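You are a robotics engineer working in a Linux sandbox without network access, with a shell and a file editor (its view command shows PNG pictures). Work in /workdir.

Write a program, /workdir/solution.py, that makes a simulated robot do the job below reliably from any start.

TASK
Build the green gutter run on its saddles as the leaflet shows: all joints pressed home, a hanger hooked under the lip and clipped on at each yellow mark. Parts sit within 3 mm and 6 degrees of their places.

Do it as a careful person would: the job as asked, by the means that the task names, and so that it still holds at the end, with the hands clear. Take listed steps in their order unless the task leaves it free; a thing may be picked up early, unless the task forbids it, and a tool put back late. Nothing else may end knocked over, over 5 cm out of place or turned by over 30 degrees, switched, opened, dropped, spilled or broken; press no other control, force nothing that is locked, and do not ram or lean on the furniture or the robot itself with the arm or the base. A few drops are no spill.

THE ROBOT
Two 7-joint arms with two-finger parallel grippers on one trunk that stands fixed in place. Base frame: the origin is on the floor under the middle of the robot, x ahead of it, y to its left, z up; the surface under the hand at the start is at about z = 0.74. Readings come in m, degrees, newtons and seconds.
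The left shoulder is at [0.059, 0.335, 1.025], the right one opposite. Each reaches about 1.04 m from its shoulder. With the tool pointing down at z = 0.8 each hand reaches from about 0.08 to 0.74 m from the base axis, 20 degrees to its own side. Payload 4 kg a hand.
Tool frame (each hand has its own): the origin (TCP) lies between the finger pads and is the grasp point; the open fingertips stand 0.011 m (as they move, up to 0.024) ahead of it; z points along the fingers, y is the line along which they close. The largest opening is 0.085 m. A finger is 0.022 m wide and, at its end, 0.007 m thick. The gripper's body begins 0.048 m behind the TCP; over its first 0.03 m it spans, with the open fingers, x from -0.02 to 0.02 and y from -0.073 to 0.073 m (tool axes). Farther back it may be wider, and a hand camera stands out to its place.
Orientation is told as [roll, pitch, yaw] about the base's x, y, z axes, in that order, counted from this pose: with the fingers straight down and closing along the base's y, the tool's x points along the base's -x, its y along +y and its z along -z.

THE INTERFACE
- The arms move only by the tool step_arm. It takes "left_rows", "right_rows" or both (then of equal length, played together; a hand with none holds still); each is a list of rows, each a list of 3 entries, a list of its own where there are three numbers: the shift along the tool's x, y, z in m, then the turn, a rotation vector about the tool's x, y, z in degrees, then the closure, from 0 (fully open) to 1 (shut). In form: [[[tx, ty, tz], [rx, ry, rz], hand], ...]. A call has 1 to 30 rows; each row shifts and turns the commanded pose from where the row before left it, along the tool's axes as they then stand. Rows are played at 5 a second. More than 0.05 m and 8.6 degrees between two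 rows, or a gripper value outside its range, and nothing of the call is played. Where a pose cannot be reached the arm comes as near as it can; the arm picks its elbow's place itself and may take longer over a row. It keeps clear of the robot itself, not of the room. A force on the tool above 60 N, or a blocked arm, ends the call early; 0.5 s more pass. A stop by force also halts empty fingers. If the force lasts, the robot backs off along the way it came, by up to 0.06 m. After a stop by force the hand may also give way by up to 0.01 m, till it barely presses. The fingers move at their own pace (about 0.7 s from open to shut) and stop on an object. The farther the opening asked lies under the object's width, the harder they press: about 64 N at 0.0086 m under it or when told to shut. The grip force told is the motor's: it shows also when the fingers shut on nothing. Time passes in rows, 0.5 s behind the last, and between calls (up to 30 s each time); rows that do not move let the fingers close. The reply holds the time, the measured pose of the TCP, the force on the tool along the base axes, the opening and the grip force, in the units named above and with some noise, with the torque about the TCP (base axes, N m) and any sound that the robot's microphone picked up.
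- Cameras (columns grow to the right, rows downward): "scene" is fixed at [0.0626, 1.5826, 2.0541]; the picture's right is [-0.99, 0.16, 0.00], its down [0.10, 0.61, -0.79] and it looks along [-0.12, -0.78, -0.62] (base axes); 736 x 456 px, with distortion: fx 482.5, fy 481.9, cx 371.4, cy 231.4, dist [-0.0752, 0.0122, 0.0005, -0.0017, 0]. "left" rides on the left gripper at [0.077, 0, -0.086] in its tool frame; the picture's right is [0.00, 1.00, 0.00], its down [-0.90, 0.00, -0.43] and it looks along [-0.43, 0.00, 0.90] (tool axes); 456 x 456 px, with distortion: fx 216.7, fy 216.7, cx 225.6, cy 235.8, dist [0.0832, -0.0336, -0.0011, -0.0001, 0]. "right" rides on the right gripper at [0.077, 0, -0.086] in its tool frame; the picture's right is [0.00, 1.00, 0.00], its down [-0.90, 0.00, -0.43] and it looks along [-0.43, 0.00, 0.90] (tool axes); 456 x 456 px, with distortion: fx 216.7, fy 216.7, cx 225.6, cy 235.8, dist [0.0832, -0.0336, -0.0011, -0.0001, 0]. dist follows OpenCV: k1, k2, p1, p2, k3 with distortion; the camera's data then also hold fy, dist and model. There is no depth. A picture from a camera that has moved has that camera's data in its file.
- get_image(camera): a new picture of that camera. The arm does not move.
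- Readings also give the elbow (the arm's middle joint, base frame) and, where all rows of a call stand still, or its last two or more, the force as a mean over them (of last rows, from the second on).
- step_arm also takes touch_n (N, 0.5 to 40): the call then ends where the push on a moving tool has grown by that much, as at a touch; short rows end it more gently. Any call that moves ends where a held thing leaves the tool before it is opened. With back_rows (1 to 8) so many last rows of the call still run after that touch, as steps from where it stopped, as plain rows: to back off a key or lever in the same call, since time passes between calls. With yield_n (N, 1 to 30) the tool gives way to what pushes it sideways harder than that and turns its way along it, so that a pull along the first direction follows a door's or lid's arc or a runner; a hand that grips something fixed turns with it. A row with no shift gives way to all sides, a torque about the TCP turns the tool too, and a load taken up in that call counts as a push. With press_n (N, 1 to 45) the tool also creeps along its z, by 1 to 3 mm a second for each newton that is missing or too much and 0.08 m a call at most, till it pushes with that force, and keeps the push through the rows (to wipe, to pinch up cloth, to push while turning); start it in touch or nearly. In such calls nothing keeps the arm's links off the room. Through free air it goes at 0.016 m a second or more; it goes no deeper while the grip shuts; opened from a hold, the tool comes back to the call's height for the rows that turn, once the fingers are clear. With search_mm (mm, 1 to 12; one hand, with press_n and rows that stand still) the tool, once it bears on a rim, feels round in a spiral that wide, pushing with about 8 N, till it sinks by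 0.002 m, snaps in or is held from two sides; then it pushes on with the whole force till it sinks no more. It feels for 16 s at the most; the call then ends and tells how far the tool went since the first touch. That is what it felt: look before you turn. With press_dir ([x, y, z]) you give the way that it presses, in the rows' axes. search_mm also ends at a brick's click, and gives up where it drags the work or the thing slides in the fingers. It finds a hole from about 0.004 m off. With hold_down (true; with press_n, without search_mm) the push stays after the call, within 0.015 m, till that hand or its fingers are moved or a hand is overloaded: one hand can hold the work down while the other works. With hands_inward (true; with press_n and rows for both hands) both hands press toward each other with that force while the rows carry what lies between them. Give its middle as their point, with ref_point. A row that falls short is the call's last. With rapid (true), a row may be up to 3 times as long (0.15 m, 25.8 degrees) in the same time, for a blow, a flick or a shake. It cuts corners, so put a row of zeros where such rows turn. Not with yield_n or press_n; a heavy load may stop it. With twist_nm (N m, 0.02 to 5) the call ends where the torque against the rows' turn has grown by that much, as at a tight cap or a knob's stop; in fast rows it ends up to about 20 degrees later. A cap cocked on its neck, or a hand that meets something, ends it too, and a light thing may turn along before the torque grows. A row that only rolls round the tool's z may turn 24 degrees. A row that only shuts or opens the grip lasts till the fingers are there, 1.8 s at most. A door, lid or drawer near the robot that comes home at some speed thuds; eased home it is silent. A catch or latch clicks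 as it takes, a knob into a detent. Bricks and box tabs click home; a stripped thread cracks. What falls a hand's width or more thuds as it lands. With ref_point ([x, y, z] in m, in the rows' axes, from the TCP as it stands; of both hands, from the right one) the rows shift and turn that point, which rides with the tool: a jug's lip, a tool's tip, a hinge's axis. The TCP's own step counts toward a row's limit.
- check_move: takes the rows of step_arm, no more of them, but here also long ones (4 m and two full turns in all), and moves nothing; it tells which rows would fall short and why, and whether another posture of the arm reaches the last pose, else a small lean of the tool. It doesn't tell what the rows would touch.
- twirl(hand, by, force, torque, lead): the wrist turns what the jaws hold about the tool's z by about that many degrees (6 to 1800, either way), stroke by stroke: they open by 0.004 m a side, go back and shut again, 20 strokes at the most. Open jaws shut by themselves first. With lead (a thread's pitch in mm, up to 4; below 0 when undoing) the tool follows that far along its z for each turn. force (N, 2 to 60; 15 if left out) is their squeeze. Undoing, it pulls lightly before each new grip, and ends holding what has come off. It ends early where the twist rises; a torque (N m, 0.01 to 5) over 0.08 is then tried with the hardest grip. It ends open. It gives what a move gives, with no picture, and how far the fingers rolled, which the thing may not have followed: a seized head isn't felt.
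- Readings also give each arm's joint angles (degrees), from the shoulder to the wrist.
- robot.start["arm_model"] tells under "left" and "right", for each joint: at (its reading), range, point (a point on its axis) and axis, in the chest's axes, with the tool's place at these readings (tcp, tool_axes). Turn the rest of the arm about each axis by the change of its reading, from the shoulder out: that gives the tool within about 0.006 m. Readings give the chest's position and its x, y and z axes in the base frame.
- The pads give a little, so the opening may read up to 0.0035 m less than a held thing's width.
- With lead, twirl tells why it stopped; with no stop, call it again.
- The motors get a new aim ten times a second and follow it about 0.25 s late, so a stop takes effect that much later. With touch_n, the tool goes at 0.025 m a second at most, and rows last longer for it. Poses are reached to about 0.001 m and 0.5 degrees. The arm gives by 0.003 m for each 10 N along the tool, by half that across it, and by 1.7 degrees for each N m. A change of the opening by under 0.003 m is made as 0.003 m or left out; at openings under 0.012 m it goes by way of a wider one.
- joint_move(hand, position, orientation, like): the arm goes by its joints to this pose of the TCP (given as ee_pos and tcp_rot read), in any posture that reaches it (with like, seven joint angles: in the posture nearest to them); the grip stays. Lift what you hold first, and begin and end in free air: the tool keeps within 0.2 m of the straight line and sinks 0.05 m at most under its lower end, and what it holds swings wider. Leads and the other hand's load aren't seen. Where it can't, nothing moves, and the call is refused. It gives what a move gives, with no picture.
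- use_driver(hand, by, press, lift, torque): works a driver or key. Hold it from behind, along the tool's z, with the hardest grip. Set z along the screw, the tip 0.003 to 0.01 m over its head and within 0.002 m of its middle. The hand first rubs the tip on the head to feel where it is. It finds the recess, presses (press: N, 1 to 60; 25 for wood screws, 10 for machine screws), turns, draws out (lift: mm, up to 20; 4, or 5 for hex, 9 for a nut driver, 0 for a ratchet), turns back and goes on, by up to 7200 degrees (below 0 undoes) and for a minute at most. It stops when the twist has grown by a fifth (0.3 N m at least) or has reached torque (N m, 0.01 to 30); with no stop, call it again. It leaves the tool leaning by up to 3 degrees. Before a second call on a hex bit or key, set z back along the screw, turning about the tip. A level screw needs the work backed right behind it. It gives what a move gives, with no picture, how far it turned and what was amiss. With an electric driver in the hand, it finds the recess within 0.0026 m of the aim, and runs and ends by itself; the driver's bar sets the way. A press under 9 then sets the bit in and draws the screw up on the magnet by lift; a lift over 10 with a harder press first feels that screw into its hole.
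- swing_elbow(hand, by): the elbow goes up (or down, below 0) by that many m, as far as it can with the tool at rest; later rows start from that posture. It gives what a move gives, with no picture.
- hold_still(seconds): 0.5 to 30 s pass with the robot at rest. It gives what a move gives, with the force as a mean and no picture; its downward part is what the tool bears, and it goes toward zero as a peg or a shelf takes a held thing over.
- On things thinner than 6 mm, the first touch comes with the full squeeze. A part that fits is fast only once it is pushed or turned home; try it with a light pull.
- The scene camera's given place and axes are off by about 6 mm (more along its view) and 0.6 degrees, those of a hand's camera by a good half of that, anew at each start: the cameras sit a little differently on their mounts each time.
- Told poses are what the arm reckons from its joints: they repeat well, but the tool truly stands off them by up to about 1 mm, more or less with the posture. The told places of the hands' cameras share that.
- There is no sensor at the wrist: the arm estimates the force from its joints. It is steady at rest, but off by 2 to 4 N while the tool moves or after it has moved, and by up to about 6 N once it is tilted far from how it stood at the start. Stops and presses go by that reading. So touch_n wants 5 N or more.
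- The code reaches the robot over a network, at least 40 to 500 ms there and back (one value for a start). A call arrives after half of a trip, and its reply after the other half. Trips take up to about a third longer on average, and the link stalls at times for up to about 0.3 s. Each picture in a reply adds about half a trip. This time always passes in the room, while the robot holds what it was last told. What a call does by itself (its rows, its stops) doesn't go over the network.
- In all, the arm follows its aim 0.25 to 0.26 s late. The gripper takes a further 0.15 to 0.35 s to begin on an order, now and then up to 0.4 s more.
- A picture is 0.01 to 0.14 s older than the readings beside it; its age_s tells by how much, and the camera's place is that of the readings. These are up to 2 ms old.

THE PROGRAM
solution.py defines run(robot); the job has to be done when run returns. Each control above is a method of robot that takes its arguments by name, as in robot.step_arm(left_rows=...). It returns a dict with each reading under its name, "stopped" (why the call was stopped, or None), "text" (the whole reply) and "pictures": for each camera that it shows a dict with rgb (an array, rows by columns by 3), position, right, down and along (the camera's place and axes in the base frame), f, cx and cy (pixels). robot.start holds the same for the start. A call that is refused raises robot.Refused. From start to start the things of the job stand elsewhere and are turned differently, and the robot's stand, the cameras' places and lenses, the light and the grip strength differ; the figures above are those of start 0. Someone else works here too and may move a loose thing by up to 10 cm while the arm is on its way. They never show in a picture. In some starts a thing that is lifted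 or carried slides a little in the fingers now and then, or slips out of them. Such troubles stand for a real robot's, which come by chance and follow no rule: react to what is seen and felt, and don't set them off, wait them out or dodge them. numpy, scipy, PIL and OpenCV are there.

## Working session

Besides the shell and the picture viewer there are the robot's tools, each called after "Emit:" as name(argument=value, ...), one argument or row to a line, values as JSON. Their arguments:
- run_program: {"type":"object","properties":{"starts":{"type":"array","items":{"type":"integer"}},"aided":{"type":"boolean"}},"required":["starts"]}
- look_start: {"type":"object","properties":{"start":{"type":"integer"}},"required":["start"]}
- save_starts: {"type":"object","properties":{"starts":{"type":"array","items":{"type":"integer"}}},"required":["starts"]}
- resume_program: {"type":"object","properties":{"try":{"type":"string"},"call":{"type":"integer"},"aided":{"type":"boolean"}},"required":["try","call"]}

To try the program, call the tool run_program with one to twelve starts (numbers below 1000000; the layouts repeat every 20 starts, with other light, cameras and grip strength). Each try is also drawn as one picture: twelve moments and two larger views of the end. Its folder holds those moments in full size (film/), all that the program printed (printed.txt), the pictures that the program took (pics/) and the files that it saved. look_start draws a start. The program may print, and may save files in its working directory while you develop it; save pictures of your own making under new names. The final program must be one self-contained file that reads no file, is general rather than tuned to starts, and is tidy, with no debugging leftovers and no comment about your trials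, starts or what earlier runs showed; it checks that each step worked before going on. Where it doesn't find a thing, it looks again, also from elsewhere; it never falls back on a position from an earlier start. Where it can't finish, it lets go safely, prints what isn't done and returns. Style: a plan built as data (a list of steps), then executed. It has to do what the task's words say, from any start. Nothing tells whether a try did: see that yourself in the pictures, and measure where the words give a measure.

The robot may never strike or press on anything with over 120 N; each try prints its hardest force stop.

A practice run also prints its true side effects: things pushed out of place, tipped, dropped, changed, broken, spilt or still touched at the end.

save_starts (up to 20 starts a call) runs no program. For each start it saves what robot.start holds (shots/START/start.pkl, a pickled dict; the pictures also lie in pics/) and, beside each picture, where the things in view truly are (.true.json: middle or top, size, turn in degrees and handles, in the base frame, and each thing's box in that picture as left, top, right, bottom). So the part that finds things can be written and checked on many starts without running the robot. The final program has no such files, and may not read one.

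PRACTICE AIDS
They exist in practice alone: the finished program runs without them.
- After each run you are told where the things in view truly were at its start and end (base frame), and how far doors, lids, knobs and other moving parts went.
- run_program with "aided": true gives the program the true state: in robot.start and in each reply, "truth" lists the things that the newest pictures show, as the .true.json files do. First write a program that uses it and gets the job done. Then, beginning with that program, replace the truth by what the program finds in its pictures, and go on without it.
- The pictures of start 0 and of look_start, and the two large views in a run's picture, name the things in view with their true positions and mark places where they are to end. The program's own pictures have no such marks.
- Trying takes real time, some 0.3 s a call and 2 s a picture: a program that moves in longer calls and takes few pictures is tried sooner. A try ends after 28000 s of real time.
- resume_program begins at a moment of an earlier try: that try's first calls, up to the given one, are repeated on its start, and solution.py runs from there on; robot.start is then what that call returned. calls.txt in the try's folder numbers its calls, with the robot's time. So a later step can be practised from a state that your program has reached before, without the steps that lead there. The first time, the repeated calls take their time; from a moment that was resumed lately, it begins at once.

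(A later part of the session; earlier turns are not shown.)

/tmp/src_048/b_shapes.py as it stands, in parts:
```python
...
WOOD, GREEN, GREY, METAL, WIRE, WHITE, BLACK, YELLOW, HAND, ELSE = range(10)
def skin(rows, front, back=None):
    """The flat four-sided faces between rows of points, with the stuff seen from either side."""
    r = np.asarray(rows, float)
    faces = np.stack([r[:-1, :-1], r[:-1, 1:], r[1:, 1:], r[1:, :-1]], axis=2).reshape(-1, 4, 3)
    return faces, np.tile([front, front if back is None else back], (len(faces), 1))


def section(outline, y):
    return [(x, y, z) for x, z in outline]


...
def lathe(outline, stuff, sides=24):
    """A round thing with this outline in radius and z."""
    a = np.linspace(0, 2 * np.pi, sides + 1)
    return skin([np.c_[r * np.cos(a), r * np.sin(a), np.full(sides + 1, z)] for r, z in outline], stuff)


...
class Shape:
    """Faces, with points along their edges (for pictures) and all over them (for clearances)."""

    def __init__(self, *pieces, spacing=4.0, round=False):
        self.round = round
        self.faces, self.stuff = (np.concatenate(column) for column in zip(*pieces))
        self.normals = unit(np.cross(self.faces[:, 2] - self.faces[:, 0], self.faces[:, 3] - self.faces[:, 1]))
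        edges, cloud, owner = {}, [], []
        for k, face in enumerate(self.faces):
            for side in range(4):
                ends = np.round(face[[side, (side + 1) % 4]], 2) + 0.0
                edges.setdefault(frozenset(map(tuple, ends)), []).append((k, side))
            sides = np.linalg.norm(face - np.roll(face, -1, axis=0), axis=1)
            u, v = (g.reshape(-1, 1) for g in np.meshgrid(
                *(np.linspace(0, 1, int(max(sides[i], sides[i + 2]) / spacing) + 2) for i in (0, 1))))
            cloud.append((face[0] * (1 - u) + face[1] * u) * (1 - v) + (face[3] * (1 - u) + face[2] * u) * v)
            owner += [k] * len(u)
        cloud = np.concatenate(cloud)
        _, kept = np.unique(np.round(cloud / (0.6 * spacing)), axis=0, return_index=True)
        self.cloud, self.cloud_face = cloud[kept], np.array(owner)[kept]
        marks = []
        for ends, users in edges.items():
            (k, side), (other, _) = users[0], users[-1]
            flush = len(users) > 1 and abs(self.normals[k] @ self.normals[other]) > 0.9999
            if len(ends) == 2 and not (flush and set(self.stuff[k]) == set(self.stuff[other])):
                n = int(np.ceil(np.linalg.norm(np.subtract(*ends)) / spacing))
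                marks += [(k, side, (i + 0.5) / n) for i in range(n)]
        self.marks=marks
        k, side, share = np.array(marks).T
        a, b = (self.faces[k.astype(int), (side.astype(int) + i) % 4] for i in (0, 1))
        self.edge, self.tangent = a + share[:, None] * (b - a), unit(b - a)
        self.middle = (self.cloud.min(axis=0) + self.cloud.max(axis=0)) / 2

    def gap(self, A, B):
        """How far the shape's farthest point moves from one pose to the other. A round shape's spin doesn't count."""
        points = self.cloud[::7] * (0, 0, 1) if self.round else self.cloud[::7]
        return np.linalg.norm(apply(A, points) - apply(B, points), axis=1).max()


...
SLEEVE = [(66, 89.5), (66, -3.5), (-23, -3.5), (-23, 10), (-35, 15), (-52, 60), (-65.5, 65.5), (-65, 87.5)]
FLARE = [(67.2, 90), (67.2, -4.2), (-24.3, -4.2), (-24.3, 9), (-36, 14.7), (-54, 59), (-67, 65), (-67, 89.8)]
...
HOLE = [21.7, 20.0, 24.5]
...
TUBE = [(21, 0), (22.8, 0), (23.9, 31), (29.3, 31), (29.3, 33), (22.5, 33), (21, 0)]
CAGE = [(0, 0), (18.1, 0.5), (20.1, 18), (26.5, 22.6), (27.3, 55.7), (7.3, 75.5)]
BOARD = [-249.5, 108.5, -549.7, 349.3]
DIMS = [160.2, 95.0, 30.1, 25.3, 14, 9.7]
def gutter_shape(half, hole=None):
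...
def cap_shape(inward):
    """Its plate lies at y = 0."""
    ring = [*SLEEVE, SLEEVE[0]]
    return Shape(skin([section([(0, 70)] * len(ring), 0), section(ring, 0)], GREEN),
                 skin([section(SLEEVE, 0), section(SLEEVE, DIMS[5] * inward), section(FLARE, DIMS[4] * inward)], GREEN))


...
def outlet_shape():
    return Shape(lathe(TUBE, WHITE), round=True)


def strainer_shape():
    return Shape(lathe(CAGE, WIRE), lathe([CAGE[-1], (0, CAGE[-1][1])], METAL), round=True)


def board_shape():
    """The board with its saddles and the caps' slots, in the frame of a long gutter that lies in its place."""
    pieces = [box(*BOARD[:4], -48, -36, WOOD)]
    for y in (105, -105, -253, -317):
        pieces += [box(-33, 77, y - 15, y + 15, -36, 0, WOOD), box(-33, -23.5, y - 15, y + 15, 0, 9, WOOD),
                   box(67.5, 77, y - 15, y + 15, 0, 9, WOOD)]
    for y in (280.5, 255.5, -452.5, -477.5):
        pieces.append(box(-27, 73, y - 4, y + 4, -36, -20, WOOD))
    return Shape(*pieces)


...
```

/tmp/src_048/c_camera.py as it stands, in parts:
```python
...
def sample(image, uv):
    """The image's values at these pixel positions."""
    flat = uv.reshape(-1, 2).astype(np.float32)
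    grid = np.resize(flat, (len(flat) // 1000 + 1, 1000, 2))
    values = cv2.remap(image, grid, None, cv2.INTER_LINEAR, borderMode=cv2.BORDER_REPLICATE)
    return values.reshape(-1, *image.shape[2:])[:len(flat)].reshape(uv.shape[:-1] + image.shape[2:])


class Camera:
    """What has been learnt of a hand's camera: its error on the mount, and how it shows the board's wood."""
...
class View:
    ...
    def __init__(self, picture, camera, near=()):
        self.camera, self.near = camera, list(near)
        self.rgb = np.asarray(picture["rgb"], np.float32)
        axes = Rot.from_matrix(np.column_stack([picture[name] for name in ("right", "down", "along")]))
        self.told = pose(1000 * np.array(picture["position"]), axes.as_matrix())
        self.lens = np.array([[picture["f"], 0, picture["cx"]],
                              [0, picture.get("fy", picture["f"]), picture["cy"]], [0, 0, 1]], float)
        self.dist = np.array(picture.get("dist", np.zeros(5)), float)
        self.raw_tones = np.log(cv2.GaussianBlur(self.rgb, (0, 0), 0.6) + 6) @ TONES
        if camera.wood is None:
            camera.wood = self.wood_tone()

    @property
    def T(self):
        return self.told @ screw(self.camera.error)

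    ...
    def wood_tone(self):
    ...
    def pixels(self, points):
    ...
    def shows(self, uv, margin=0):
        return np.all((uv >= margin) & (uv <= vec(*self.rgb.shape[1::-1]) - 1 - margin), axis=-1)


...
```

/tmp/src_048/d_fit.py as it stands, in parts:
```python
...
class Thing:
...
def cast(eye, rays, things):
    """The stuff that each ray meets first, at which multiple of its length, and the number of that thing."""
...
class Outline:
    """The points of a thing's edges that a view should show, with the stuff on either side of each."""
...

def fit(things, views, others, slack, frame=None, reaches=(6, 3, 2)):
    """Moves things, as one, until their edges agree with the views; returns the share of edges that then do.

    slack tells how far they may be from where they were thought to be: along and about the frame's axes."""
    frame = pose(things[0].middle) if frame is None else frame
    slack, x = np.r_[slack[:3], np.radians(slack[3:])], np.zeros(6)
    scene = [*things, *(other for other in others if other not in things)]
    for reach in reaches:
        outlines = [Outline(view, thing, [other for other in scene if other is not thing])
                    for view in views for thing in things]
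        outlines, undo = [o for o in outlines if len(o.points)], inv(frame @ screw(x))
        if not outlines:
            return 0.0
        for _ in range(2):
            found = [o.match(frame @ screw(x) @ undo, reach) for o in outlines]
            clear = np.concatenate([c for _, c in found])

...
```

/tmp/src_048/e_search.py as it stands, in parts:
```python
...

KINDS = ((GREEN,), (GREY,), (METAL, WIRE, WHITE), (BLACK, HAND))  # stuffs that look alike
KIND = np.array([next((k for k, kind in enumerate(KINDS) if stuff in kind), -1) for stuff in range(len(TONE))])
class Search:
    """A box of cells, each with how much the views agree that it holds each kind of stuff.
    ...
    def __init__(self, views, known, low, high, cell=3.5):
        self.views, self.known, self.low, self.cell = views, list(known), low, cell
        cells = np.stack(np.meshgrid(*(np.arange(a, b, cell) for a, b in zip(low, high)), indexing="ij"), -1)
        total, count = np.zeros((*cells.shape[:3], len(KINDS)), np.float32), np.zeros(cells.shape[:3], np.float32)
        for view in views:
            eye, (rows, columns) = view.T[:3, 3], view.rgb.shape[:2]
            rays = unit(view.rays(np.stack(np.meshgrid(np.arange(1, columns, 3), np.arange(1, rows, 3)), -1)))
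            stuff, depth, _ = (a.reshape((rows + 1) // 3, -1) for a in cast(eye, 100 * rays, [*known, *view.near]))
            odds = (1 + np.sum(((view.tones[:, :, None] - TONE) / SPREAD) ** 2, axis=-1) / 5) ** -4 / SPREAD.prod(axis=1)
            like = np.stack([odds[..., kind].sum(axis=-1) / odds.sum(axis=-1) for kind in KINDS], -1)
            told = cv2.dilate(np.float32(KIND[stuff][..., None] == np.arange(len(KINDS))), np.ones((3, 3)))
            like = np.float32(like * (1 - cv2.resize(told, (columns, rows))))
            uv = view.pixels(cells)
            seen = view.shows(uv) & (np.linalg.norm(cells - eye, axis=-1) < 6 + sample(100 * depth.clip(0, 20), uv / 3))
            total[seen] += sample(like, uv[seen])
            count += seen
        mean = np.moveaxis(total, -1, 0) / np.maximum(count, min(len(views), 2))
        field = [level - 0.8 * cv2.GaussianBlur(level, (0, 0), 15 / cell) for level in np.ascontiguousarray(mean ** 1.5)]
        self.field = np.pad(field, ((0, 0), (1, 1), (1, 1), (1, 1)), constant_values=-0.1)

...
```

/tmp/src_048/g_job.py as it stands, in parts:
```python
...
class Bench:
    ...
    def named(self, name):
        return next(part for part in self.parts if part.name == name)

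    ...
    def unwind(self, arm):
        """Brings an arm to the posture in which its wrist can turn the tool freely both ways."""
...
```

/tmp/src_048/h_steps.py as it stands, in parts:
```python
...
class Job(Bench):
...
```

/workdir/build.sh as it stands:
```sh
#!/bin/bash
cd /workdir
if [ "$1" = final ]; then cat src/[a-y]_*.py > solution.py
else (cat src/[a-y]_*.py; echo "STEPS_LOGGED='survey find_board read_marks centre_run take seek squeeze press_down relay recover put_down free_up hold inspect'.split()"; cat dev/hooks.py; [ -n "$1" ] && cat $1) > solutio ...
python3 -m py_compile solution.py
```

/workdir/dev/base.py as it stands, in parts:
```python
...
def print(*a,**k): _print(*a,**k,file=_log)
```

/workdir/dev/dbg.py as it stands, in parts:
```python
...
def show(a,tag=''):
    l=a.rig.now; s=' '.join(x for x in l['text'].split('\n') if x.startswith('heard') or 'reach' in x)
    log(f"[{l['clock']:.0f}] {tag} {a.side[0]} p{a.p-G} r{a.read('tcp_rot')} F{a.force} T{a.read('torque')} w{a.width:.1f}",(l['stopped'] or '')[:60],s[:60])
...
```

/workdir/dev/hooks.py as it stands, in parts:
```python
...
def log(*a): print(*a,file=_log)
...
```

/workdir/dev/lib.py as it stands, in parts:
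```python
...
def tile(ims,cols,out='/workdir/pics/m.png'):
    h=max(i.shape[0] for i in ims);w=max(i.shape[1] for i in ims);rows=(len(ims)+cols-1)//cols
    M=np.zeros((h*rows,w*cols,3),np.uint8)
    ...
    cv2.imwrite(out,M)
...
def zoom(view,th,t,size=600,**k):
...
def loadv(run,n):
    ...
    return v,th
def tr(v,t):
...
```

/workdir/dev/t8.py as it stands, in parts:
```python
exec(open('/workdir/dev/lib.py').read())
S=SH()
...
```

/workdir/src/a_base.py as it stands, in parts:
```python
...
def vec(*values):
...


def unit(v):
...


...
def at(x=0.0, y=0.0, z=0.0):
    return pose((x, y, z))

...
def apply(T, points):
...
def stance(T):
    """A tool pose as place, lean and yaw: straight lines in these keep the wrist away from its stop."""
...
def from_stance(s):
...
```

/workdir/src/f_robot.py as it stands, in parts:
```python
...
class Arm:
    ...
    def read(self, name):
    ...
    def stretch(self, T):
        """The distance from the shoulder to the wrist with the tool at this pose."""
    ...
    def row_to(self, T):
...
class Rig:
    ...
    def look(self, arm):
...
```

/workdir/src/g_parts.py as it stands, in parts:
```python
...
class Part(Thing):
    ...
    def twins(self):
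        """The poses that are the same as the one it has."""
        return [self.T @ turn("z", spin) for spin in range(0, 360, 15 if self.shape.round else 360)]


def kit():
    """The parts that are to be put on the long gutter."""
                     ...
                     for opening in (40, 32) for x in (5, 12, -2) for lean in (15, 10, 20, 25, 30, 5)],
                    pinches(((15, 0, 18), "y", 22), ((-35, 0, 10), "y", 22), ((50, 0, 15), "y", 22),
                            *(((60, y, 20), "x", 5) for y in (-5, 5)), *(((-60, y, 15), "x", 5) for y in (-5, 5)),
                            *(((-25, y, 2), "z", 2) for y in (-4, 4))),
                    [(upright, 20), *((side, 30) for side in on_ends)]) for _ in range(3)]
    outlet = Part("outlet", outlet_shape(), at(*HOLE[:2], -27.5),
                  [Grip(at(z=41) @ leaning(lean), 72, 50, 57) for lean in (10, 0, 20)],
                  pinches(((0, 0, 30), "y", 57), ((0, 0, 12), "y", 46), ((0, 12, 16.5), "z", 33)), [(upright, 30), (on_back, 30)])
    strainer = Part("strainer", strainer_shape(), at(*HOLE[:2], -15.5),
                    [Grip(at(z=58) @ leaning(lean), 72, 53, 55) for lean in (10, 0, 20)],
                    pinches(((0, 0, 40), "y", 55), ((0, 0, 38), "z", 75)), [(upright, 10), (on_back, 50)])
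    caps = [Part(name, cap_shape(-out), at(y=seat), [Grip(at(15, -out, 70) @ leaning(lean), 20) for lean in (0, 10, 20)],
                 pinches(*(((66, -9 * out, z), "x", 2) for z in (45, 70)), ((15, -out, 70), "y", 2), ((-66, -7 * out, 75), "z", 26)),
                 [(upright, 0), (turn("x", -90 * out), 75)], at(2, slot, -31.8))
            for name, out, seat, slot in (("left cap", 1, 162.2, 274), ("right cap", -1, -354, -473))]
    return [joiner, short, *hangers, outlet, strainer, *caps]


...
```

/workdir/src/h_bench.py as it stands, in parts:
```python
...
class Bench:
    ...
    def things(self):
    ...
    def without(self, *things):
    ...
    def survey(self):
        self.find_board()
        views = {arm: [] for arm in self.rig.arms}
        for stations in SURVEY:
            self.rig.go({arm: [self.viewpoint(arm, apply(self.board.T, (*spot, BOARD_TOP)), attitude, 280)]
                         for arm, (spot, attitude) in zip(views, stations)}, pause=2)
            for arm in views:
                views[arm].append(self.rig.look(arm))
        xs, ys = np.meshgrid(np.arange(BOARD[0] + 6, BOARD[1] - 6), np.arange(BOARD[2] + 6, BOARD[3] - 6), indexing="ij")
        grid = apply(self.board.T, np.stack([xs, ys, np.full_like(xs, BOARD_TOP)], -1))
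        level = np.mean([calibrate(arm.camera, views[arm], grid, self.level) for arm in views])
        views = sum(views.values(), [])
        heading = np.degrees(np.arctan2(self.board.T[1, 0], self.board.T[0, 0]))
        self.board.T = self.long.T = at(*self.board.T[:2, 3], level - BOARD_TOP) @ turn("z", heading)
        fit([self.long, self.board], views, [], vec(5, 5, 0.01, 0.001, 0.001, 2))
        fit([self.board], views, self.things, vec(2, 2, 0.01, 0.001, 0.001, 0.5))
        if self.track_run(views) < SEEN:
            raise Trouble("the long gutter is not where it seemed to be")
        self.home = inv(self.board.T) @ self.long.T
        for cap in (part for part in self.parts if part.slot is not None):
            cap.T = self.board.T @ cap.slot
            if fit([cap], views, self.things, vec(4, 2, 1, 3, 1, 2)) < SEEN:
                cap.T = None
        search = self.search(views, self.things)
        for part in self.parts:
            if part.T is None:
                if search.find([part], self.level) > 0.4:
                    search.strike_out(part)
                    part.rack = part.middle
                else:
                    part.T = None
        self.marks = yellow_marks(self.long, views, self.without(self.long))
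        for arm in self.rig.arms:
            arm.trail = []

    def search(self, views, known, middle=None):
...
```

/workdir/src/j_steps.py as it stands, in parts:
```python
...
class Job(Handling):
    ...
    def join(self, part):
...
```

```bash
cd /workdir && python3 - <<'E'
import re
def sub(f,a,b,n=1):
    s=open(f).read(); assert s.count(a)>=1,(f,a); open(f,'w').write(s.replace(a,b) if n==0 else s.replace(a,b,n))
f='src/b_shapes.py'
sub(f,'''    def __init__(self, *pieces, spacing=4.0, round=False):
        self.round = round
''','''    def __init__(self, *pieces, spacing=4.0, is_round=False, rings=()):
        self.is_round, self.rings = is_round, rings  # rings: radius and height of a cage's wires
''')
sub(f,"        self.marks=marks\n","")
sub(f,"if self.round else","if self.is_round else")
sub(f,"Shape(lathe(TUBE, WHITE), round=True)","Shape(lathe(TUBE, WHITE), is_round=True)")
sub(f,"Shape(lathe(CAGE, WIRE), lathe([CAGE[-1], (0, CAGE[-1][1])], METAL), round=True)","Shape(lathe(CAGE, WIRE), is_round=True, rings=[(26.3, 56), (20, 19.5), (17.5, 1.5)])")
sub(f,"(27.3, 55.7), (7.3, 75.5)]","(27.3, 55.7), (7.3, 75.5), (0, 75.5)]")
sub(f,'''    return Shape(skin([section([(0, 70)] * len(ring), 0), section(ring, 0)], GREEN),
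                 skin([section(SLEEVE, 0), section(SLEEVE, DIMS[5] * inward), section(FLARE, DIMS[4] * inward)], GREEN))''',
'''    faces, stuff = skin([section(SLEEVE, 0), section(SLEEVE, DIMS[5] * inward), section(FLARE, DIMS[4] * inward)], GREEN)
    stuff[faces[:, :, 2].max(axis=1) < 0, int(inward > 0)] = BLACK  # the seal on its floor
    return Shape(skin([section([(0, 70)] * len(ring), 0), section(ring, 0)], GREEN), (faces, stuff))''')
for f in ('src/g_parts.py','src/i_hands.py'): sub(f,"shape.round","shape.is_round",0)
f='src/c_camera.py'
sub(f,'''        if camera.wood is None:
            camera.wood = self.wood_tone()
''','''        self.blue = np.log(cv2.GaussianBlur(self.rgb[..., 2], (0, 0), 0.6) + 6)  # wood is dark in it, wire light
        if camera.wood is None:
            camera.wood = self.wood_tone()
''')
f='src/d_fit.py'
sub(f,'''def fit(things, views''','''class Rings:
    """The points of a cage's wire rings that a view should show. They serve in place of its outline."""

    def __init__(self, view, thing, others):
        self.view, eye, a = view, view.T[:3, 3], np.linspace(0, 2 * np.pi, 48, endpoint=False)
        points, ahead = (apply(thing.T, [(r * np.cos(b), r * np.sin(b), z) for r, z in thing.shape.rings for b in a + by])
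                         for by in (0, 0.01))
        uv = view.pixels(points)
        kept = view.shows(uv, 5) & (cast(eye, points - eye, [*others, *view.near])[1] > 0.99)
        self.points, self.normals = points[kept], unit(view.pixels(ahead) - uv)[kept] @ np.array([[0, 1], [-1, 0]])

    def match(self, move, reach):
        """Looks across each ring for a thin light line: where it is, and how clear (0 to 1)."""
        uv, steps = self.view.pixels(apply(move, self.points)), np.arange(-4 * reach - 10, 4 * reach + 11) / 4
        across = uv[:, None] + steps[:, None] * self.normals[:, None]
        level = sum(sample(self.view.blue, across + by * self.normals[:, None, ::-1] * (1, -1)) for by in (-1.5, 0, 1.5)) / 3
        ridge = level[:, 10:-10] - 0.7 * np.maximum(level[:, 20:], level[:, :-20]) - 0.3 * np.minimum(level[:, 20:], level[:, :-20])
        best = np.argmax(ridge * (1 - 0.3 * (steps[10:-10] / reach) ** 2), axis=1)
        return uv + steps[10 + best, None] * self.normals, (ridge[np.arange(len(best)), best] / 0.15).clip(0, 1)


def fit(things, views''')
sub(f,"outlines = [Outline(view, thing, [other","outlines = [(Rings if thing.shape.rings else Outline)(view, thing, [other")
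f='src/e_search.py'
sub(f,"KINDS = ((GREEN,), (GREY,), (METAL, WIRE, WHITE), (BLACK, HAND))","KINDS = ((WIRE,), (GREEN,), (GREY,), (METAL, WIRE, WHITE), (BLACK, HAND))")
sub(f,'''            told = cv2.dilate(np.float32(KIND[stuff][..., None] == np.arange(len(KINDS))), np.ones((3, 3)))
''','''            lines = cv2.morphologyEx(view.blue, cv2.MORPH_TOPHAT, np.ones((5, 5)))
            like[..., KIND[WIRE]] = (cv2.medianBlur(cv2.GaussianBlur(lines, (0, 0), 1.5), 5) / 0.08 - 0.5).clip(0, 1)
            told = cv2.dilate(np.float32(np.dstack([np.isin(stuff, kind) for kind in KINDS])), np.ones((3, 3)))
''')
f='src/h_bench.py'
sub(f,'''                views[arm].append(self.rig.look(arm))
        xs, ys''','''                views[arm].append(self.rig.look(arm))
        for arm in views:
            arm.trail = []
        self.take_stock(views)

    def take_stock(self, views):
        """Calibrates the cameras and finds everything, from each hand's views."""
        xs, ys''')
sub(f,'''views, self.without(self.long))
        for arm in self.rig.arms:
            arm.trail = []
''','''views, self.without(self.long))
''')
E
cat > dev/resurvey.py <<'E'
exec(open('/workdir/dev/lib.py').read())
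class A:
    def __init__(s): s.camera=Camera()
def resurvey(run):
    ns=[int(f[-7:-4]) for f in sorted(glob.glob(f'runs/{run}*/v0[012]*.pkl'))]
    b=Job.__new__(Job); b.board,b.long=Thing("board", board_shape()), Thing("long gutter", gutter_shape(DIMS[0], HOLE)); b.parts,b.run=kit(),[b.long]
    arms={'left':A(),'right':A()}; views={a:[] for a in arms.values()}; T=[]
    for n in ns:
        v,th=loadv(run,n)
        T+=v.truth or []
        if len(th)!=2: continue
        b.board.T=b.long.T=th[0].T; a=arms[v.side]
        if a.camera.wood is None: a.camera.wood=v.camera.wood
        v.camera=a.camera; views[a].append(v)
    t0=time.time(); sc={}
    f0=Search.find
    def f(s,things,level=None):
        r=f0(s,things,level); sc[things[0]]=r; return r
    Search.find=f
    b.take_stock(views); Search.find=f0; v.truth=T
    print(run,f'{time.time()-t0:.0f}s',' '.join(f"{p.name[:3]}:{sc.get(p,0):.2f}"+('?' if p.T is None else str((p.middle-np.array(tr(v,p)['centre'])*1000)[:2].round(1)).replace('  ',' ')) for p in b.parts),np.round(b.marks,1))
    return b,sum(views.values(),[])
if __name__=='__main__':
    for r in sys.argv[1:]: resurvey(r)
E
nproc; for r in 049_start21 049_start22 049_start24 049_start26; do OMP_NUM_THREADS=1 python3 dev/resurvey.py $r & done; wait
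```

```text
2
049_start21 43s joi:0.48[ 1. -0.1] sho:0.91[ 1.7 -0.2] han:0.75[ 1.1 -0.1] han:0.73[ 1.2 -0.1] han:0.70[1.1 0. ] out:0.81[ 0.1 -0. ] str:0.64[-0.  0.3] lef:0.00[0.5 0.8] rig:0.00[0.9 1. ] [-75.3 115.1]
049_start24 46s joi:0.56[ 1. -0.4] sho:0.85[1.2 0.1] han:0.83[ 1. -0.4] han:0.75[ 1.1 -0.4] han:0.76[ 1.2 -0.5] out:0.83[ 0.3 -0.3] str:0.51[0.8 0.3] lef:0.00[ 1. -0.4] rig:0.00[0.5 1.2] [-74.5 115.2]
049_start22 46s joi:0.60[1.1 0.5] sho:0.90[1.2 0.8] han:0.79[1.5 0.4] han:0.74[1.5 0.3] han:0.73[1.3 0.2] out:0.92[0.4 0.4] str:0.69[0.1 0.3] lef:0.00[ 0.5 -0.4] rig:0.00[0.2 1.7] [-75.2 115. ]
049_start26 47s joi:0.57[-0.2 0.5] sho:0.92[0.6 0.8] han:0.74[0.4 0.7] han:0.71[0.3 0.7] han:0.63[ 0.6 -0.5] out:0.86[-0.4 0.8] str:0.50[-0.4 0.6] lef:0.00[-0.3 -0. ] rig:0.00[-0.6 1.5] [-75. 115.]
```

```bash
cd /workdir && cat > dev/t8.py <<'E'
exec(open('/workdir/dev/resurvey.py').read().replace("__name__=='__main__'","0"))
b,views=resurvey('049_start21')
ims=[]
for nm in ('joiner','right cap'):
  t=b.named(nm); vs=sorted([v for v in views if v.shows(v.pixels(t.middle),40)],key=lambda v:np.linalg.norm(v.T[:3,3]-t.middle))[:4]
  ims+=[zoom(v,b.things,t,size=380,match=True,only=[nm],gain=1.4) for v in vs]
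  print([round(fit([t],[v],b.things,vec(.01,.01,.01,.01,.01,.01)),2) for v in vs])
tile(ims,4)
v,th=loadv('049_start21',222); s=[t for t in th if t.name=='strainer'][0]; T0=s.T
for d in ((0,0),(4,3),(-6,2),(20,0),(0,30),(60,0),(-20,-30)):
    s.T=at(*d)@T0; print(d,round(fit([s],[v],th,vec(4,4,.3,.3,.3,4),reaches=(9,5,3,2)),2),(s.T-T0)[:3,3])
for n in (324,328,332,430):
    v,th=loadv('049_start21',n); c=[t for t in th if t.name=='right cap']
    if c: print(n,fit(c,[v],th,vec(4,4,.3,.3,.3,4),reaches=(9,5,3,2)),c[0].middle)
E
python3 dev/t8.py
```

```text
049_start21 21s joi:0.48[ 1. -0.1] sho:0.91[ 1.7 -0.2] han:0.75[ 1.1 -0.1] han:0.73[ 1.2 -0.1] han:0.70[1.1 0. ] out:0.81[ 0.1 -0. ] str:0.64[-0.  0.3] lef:0.00[0.5 0.8] rig:0.00[0.9 1. ] [-75.3 115.1]
[0.41, 0.33, 0.42, 0.51]
[0.51, 0.68]
(0, 0) 0.46 [-0.1  -0.08 -0.01]
(4, 3) 0.46 [-0.01 -0.02 -0.  ]
(-6, 2) 0.46 [-0.21 -0.1  -0.02]
(20, 0) 0.08 [22.61 -0.04 -0.  ]
(0, 30) 0.1 [-1.69 39.1   0.01]
(60, 0) 0.03 [59.2   0.02 -0.  ]
(-20, -30) 0.18 [-20.77 -30.9    0.  ]
324 0.29429449859143053 [ 572.3  -264.89  797.65]
332 0.2322718772919381 [ 572.03 -264.35  798.47]
430 0.2622807743700194 [ 572.53 -264.45  797.82]
```

View /workdir/pics/m.png

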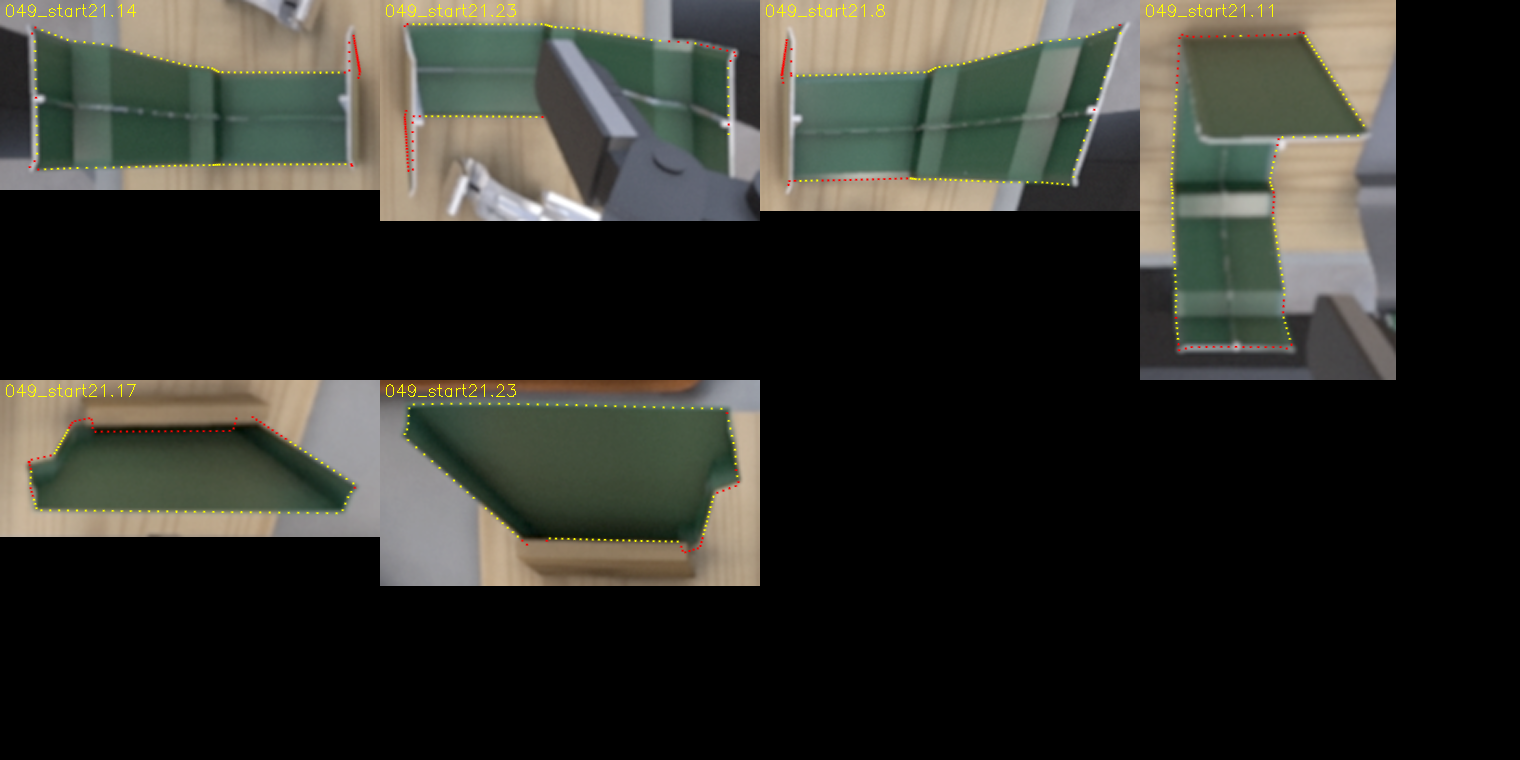

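```bash
cd /workdir && python3 - <<'E'
def sub(f,a,b,n=1):
    s=open(f).read(); assert s.count(a)>=1,(f,a); open(f,'w').write(s.replace(a,b) if n==0 else s.replace(a,b,n))
sub('src/b_shapes.py','''    faces, stuff = skin([section(SLEEVE, 0), section(SLEEVE, DIMS[5] * inward), section(FLARE, DIMS[4] * inward)], GREEN)
    stuff[faces[:, :, 2].max(axis=1) < 0, int(inward > 0)] = BLACK  # the seal on its floor
    return Shape(skin([section([(0, 70)] * len(ring), 0), section(ring, 0)], GREEN), (faces, stuff))''','''    return Shape(skin([section([(0, 70)] * len(ring), 0), section(ring, 0)], GREEN),
                 skin([section(SLEEVE, 0), section(SLEEVE, DIMS[5] * inward), section(FLARE, DIMS[4] * inward)], GREEN))''')
E
cat > dev/x1.py <<'E'
def run(robot):
    job=Job(robot); a=job.right
    job.unwind(job.left); job.unwind(a)
    log([ (j['range']) for j in robot.start['arm_model']['right']['joints']] if 'joints' in robot.start['arm_model']['right'] else robot.start['arm_model']['right'])
    shown=0
    for x in (380,520):
      for yaw in (90,180,270):
        line=''
        for lx,ly in ((45,0),(-45,0),(60,0),(-60,0),(0,-45),(0,-60),(0,30),(0,45),(0,60)):
            T=from_stance(vec(x,-100,800,lx,ly,yaw)); aim=a.aim
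            way=[from_stance(s) for s in np.linspace(stance(aim),stance(T),8)[1:]]
            rows=[a.row_to(W) for W in way]; a.aim=aim
            t0=time.time(); r=robot.check_move(right_rows=rows)
            ok='short' not in r['text']
            if shown<1 or (shown<4 and (lx,ly) in((0,60),(0,-60))): shown+=1; log(lx,ly,{k:v for k,v in r.items() if k not in('pictures',)})
            line+=f" {lx},{ly}:{a.stretch(T):.0f}:{len(r['text'])}"
        log(x,yaw,line,time.time()-t0)
E
./build.sh dev/x1.py
```

```text
(no output)
```

Emit:
run_program(
  starts=[21],
  aided=true,
)

```text
start 21: the program ran to its end; ended at 24 s after 56 calls; force stops 0; side effects: none; picture: runs/050_start21/film.png
truly, at the start (base frame, m): long green gutter middle [0.571, 0.2, 0.833], turned -90.0 degrees; hidden hanger middle [0.373, 0.203, 0.773], turned -107.0 degrees; hidden hanger middle [0.407, 0.115, 0.773], turned -90.0 degrees; hidden hanger middle [0.388, 0.031, 0.773], turned -112.0 degrees; wire leaf strainer middle [0.41, 0.39, 0.789], turned 90.0 degrees; green slip joiner middle [0.407, -0.056, 0.799], turned 0.0 degrees; short green gutter middle [0.407, -0.23, 0.797], turned 0.0 degrees; green left-hand end cap middle [0.572, 0.467, 0.8], turned -180.0 degrees; green right-hand end cap middle [0.572, -0.265, 0.8], turned 0.0 degrees; drop outlet middle [0.416, 0.312, 0.768], turned 71.0 degrees; clip middle [0.434, 0.185, 0.774], turned to -6.0 degrees (shut -6.0, open 25.0); gutter kit board middle [0.5, 0.1, 0.768], turned -90.0 degrees
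truly, at the end (base frame, m): long green gutter middle [0.571, 0.2, 0.833], turned -90.0 degrees; hidden hanger middle [0.373, 0.203, 0.773], turned -107.0 degrees; hidden hanger middle [0.407, 0.115, 0.773], turned -90.0 degrees; hidden hanger middle [0.388, 0.031, 0.773], turned -112.0 degrees; wire leaf strainer middle [0.41, 0.39, 0.789], turned 90.0 degrees; green slip joiner middle [0.407, -0.056, 0.799], turned 0.0 degrees; short green gutter middle [0.407, -0.23, 0.797], turned 0.0 degrees; green left-hand end cap middle [0.572, 0.467, 0.8], turned -180.0 degrees; green right-hand end cap middle [0.572, -0.265, 0.8], turned 0.0 degrees; drop outlet middle [0.416, 0.312, 0.768], turned 71.0 degrees; clip middle [0.434, 0.185, 0.774], turned to -6.0 degrees (shut -6.0, open 25.0); gutter kit board middle [0.5, 0.1, 0.768], turned -90.0 degrees; gutter leaflet middle [0.848, 0.221, 0.873], turned -78.0 degrees; clip middle [0.447, 0.008, 0.774], turned to -6.0 degrees (shut -6.0, open 25.0); orange crew t-shirt middle [0.833, -0.203, 0.784], its own corners (two of the hem, then the upper outer ends) [[0.927, -0.195, 0.743], [0.823, -0.222, 0.742], [0.914, -0.074, 0.752], [0.902, -0.262, 0.741]], the middle of its top edge [0.723, -0.171, 0.744], 12% lying open
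truly, parts that move: clip turns from -6 (shut) to 25 (open) degrees: -6 at the start, -6 to -6 on the way, -6 at the end; clip turns from -6 (shut) to 25 (open) degrees: -6 at the start, -6 to -6 on the way, -6 at the end; clip turns from -6 (shut) to 25 (open) degrees: -6 at the start, -6 to -6 on the way, -6 at the end
```

```bash
cd /workdir && cut -c1-900 runs/050_start21/log.txt
```

```text
#1 [9] L[ 549.6  219.9 1100.1][ -0.2  15.1 179.9] F[-1  1  0] w85.2 d137.3  
#2 [18] R[ 550.3 -219.9 1100.2][  0.   15.  180.3] F[1 1 0] w85.2 d144.1  
{'at': [6.61, 19.56, -31.91, 75.82, 10.2, 87.44, 142.51], 'range': [[-175.0, 175.0], [-126.0, 126.0], [-175.0, 175.0], [2.0, 145.0], [-175.0, 175.0], [-117.0, 117.0], [-175.0, 175.0]], 'point': [[0.06, -0.33, -0.1284], [0.0606, -0.3353, 0.0], [0.1313, -0.3336, 0.1982], [0.1975, -0.3204, 0.3976], [0.359, -0.1888, 0.3894], [0.4429, -0.1242, 0.3847], [0.4428, -0.1241, 0.2172]], 'axis': [[0.0, 0.0, 1.0], [-0.1151, 0.9934, 0.0], [-0.3326, -0.0385, -0.9423], [-0.5925, 0.7859, 0.177], [-0.7928, -0.6078, 0.0447], [-0.6084, 0.7936, 0.0001], [0.0002, 0.0, 1.0]], 'slides': [False, False, False, False, False, False, False], 'tcp': [0.4427, -0.1241, 0.0752], 'tool_axes': [[-1.0, 0.0004, 0.0002], [0.0004, 1.0, 0.0], [-0.0002, 0.0, -1.0]]}
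45 0 {'stopped': None, 'text': 'every row is in reach', 'every row is in reach': '', 'truth': [{'name': 'long green gutter', 'centre': [0.571, 0.2, 0.833], 'size': [0.32, 0.128, 0.09], 'yaw': -90.0, 'tilt': 0, 'foot_top_z': [0.788, 0.878]}, {'name': 'hidden hanger', 'centre': [0.373, 0.203, 0.773], 'size': [0.022, 0.126, 0.042], 'yaw': -107.0, 'tilt': 1, 'foot_top_z': [0.751, 0.794]}, {'name': 'hidden hanger', 'centre': [0.407, 0.115, 0.773], 'size': [0.022, 0.126, 0.042], 'yaw': -90.0, 'tilt': 1, 'foot_top_z': [0.751, 0.794]}, {'name': 'hidden hanger', 'centre': [0.388, 0.031, 0.773], 'size': [0.022, 0.126, 0.042], 'yaw': -112.0, 'tilt': 1, 'foot_top_z': [0.751, 0.794]}, {'name': 'wire leaf strainer', 'centre': [0.41, 0.39, 0.789], 'size': [0.056, 0.056, 0.075], 'yaw': 90.0, 'tilt': 0, 'foot_top_z': [0.752, 0.827]}, {'name': 'green slip joiner', 'centre': [0.407, -0.056, 0.799], 'size':
0 -60 {'stopped': None, 'text': 'every row is in reach', 'every row is in reach': '', 'truth': [{'name': 'long green gutter', 'centre': [0.571, 0.2, 0.833], 'size': [0.32, 0.128, 0.09], 'yaw': -90.0, 'tilt': 0, 'foot_top_z': [0.788, 0.878]}, {'name': 'hidden hanger', 'centre': [0.373, 0.203, 0.773], 'size': [0.022, 0.126, 0.042], 'yaw': -107.0, 'tilt': 1, 'foot_top_z': [0.751, 0.794]}, {'name': 'hidden hanger', 'centre': [0.407, 0.115, 0.773], 'size': [0.022, 0.126, 0.042], 'yaw': -90.0, 'tilt': 1, 'foot_top_z': [0.751, 0.794]}, {'name': 'hidden hanger', 'centre': [0.388, 0.031, 0.773], 'size': [0.022, 0.126, 0.042], 'yaw': -112.0, 'tilt': 1, 'foot_top_z': [0.751, 0.794]}, {'name': 'wire leaf strainer', 'centre': [0.41, 0.39, 0.789], 'size': [0.056, 0.056, 0.075], 'yaw': 90.0, 'tilt': 0, 'foot_top_z': [0.752, 0.827]}, {'name': 'green slip joiner', 'centre': [0.407, -0.056, 0.799], 'size'
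0 60 {'stopped': None, 'text': 'every row is in reach', 'every row is in reach': '', 'truth': [{'name': 'long green gutter', 'centre': [0.571, 0.2, 0.833], 'size': [0.32, 0.128, 0.09], 'yaw': -90.0, 'tilt': 0, 'foot_top_z': [0.788, 0.878]}, {'name': 'hidden hanger', 'centre': [0.373, 0.203, 0.773], 'size': [0.022, 0.126, 0.042], 'yaw': -107.0, 'tilt': 1, 'foot_top_z': [0.751, 0.794]}, {'name': 'hidden hanger', 'centre': [0.407, 0.115, 0.773], 'size': [0.022, 0.126, 0.042], 'yaw': -90.0, 'tilt': 1, 'foot_top_z': [0.751, 0.794]}, {'name': 'hidden hanger', 'centre': [0.388, 0.031, 0.773], 'size': [0.022, 0.126, 0.042], 'yaw': -112.0, 'tilt': 1, 'foot_top_z': [0.751, 0.794]}, {'name': 'wire leaf strainer', 'centre': [0.41, 0.39, 0.789], 'size': [0.056, 0.056, 0.075], 'yaw': 90.0, 'tilt': 0, 'foot_top_z': [0.752, 0.827]}, {'name': 'green slip joiner', 'centre': [0.407, -0.056, 0.799], 'size':
380 90  45,0:321:21 -45,0:556:21 60,0:330:21 -60,0:601:21 0,-45:256:21 0,-60:251:21 0,30:532:21 0,45:589:21 0,60:638:21 0.10760903358459473
0 -60 {'stopped': None, 'text': 'right hand would fall short: row 7 (row 7: joint 4, 6, 7 at its end (1 is at the shoulder); short by 0.02 m and 4.0 degrees; another posture of the arm reaches the last pose)', 'right hand would fall short': 'row 7 (row 7: joint 4, 6, 7 at its end (1 is at the shoulder); short by 0.02 m and 4.0 degrees; another posture of the arm reaches the last pose)', 'truth': [{'name': 'long green gutter', 'centre': [0.571, 0.2, 0.833], 'size': [0.32, 0.128, 0.09], 'yaw': -90.0, 'tilt': 0, 'foot_top_z': [0.788, 0.878]}, {'name': 'hidden hanger', 'centre': [0.373, 0.203, 0.773], 'size': [0.022, 0.126, 0.042], 'yaw': -107.0, 'tilt': 1, 'foot_top_z': [0.751, 0.794]}, {'name': 'hidden hanger', 'centre': [0.407, 0.115, 0.773], 'size':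 [0.022, 0.126, 0.042], 'yaw': -90.0, 'tilt': 1, 'foot_top_z': [0.751, 0.794]}, {'name': 'hidden hanger', 'centre': [0.388, 0.031, 0.773], 's
380 180  45,0:321:21 -45,0:556:21 60,0:330:21 -60,0:601:21 0,-45:256:21 0,-60:251:174 0,30:532:21 0,45:589:21 0,60:638:21 0.10247635841369629
380 270  45,0:321:21 -45,0:556:21 60,0:330:21 -60,0:601:21 0,-45:256:21 0,-60:251:21 0,30:532:21 0,45:589:21 0,60:638:21 0.10953545570373535
520 90  45,0:461:21 -45,0:647:21 60,0:467:21 -60,0:686:21 0,-45:337:21 0,-60:312:21 0,30:660:21 0,45:719:21 0,60:769:260 0.16995930671691895
520 180  45,0:461:21 -45,0:647:21 60,0:467:21 -60,0:686:21 0,-45:337:21 0,-60:312:21 0,30:660:21 0,45:719:21 0,60:769:263 0.14885997772216797
520 270  45,0:461:21 -45,0:647:21 60,0:467:21 -60,0:686:21 0,-45:337:21 0,-60:312:21 0,30:660:21 0,45:719:21 0,60:769:263 0.16309905052185059
```

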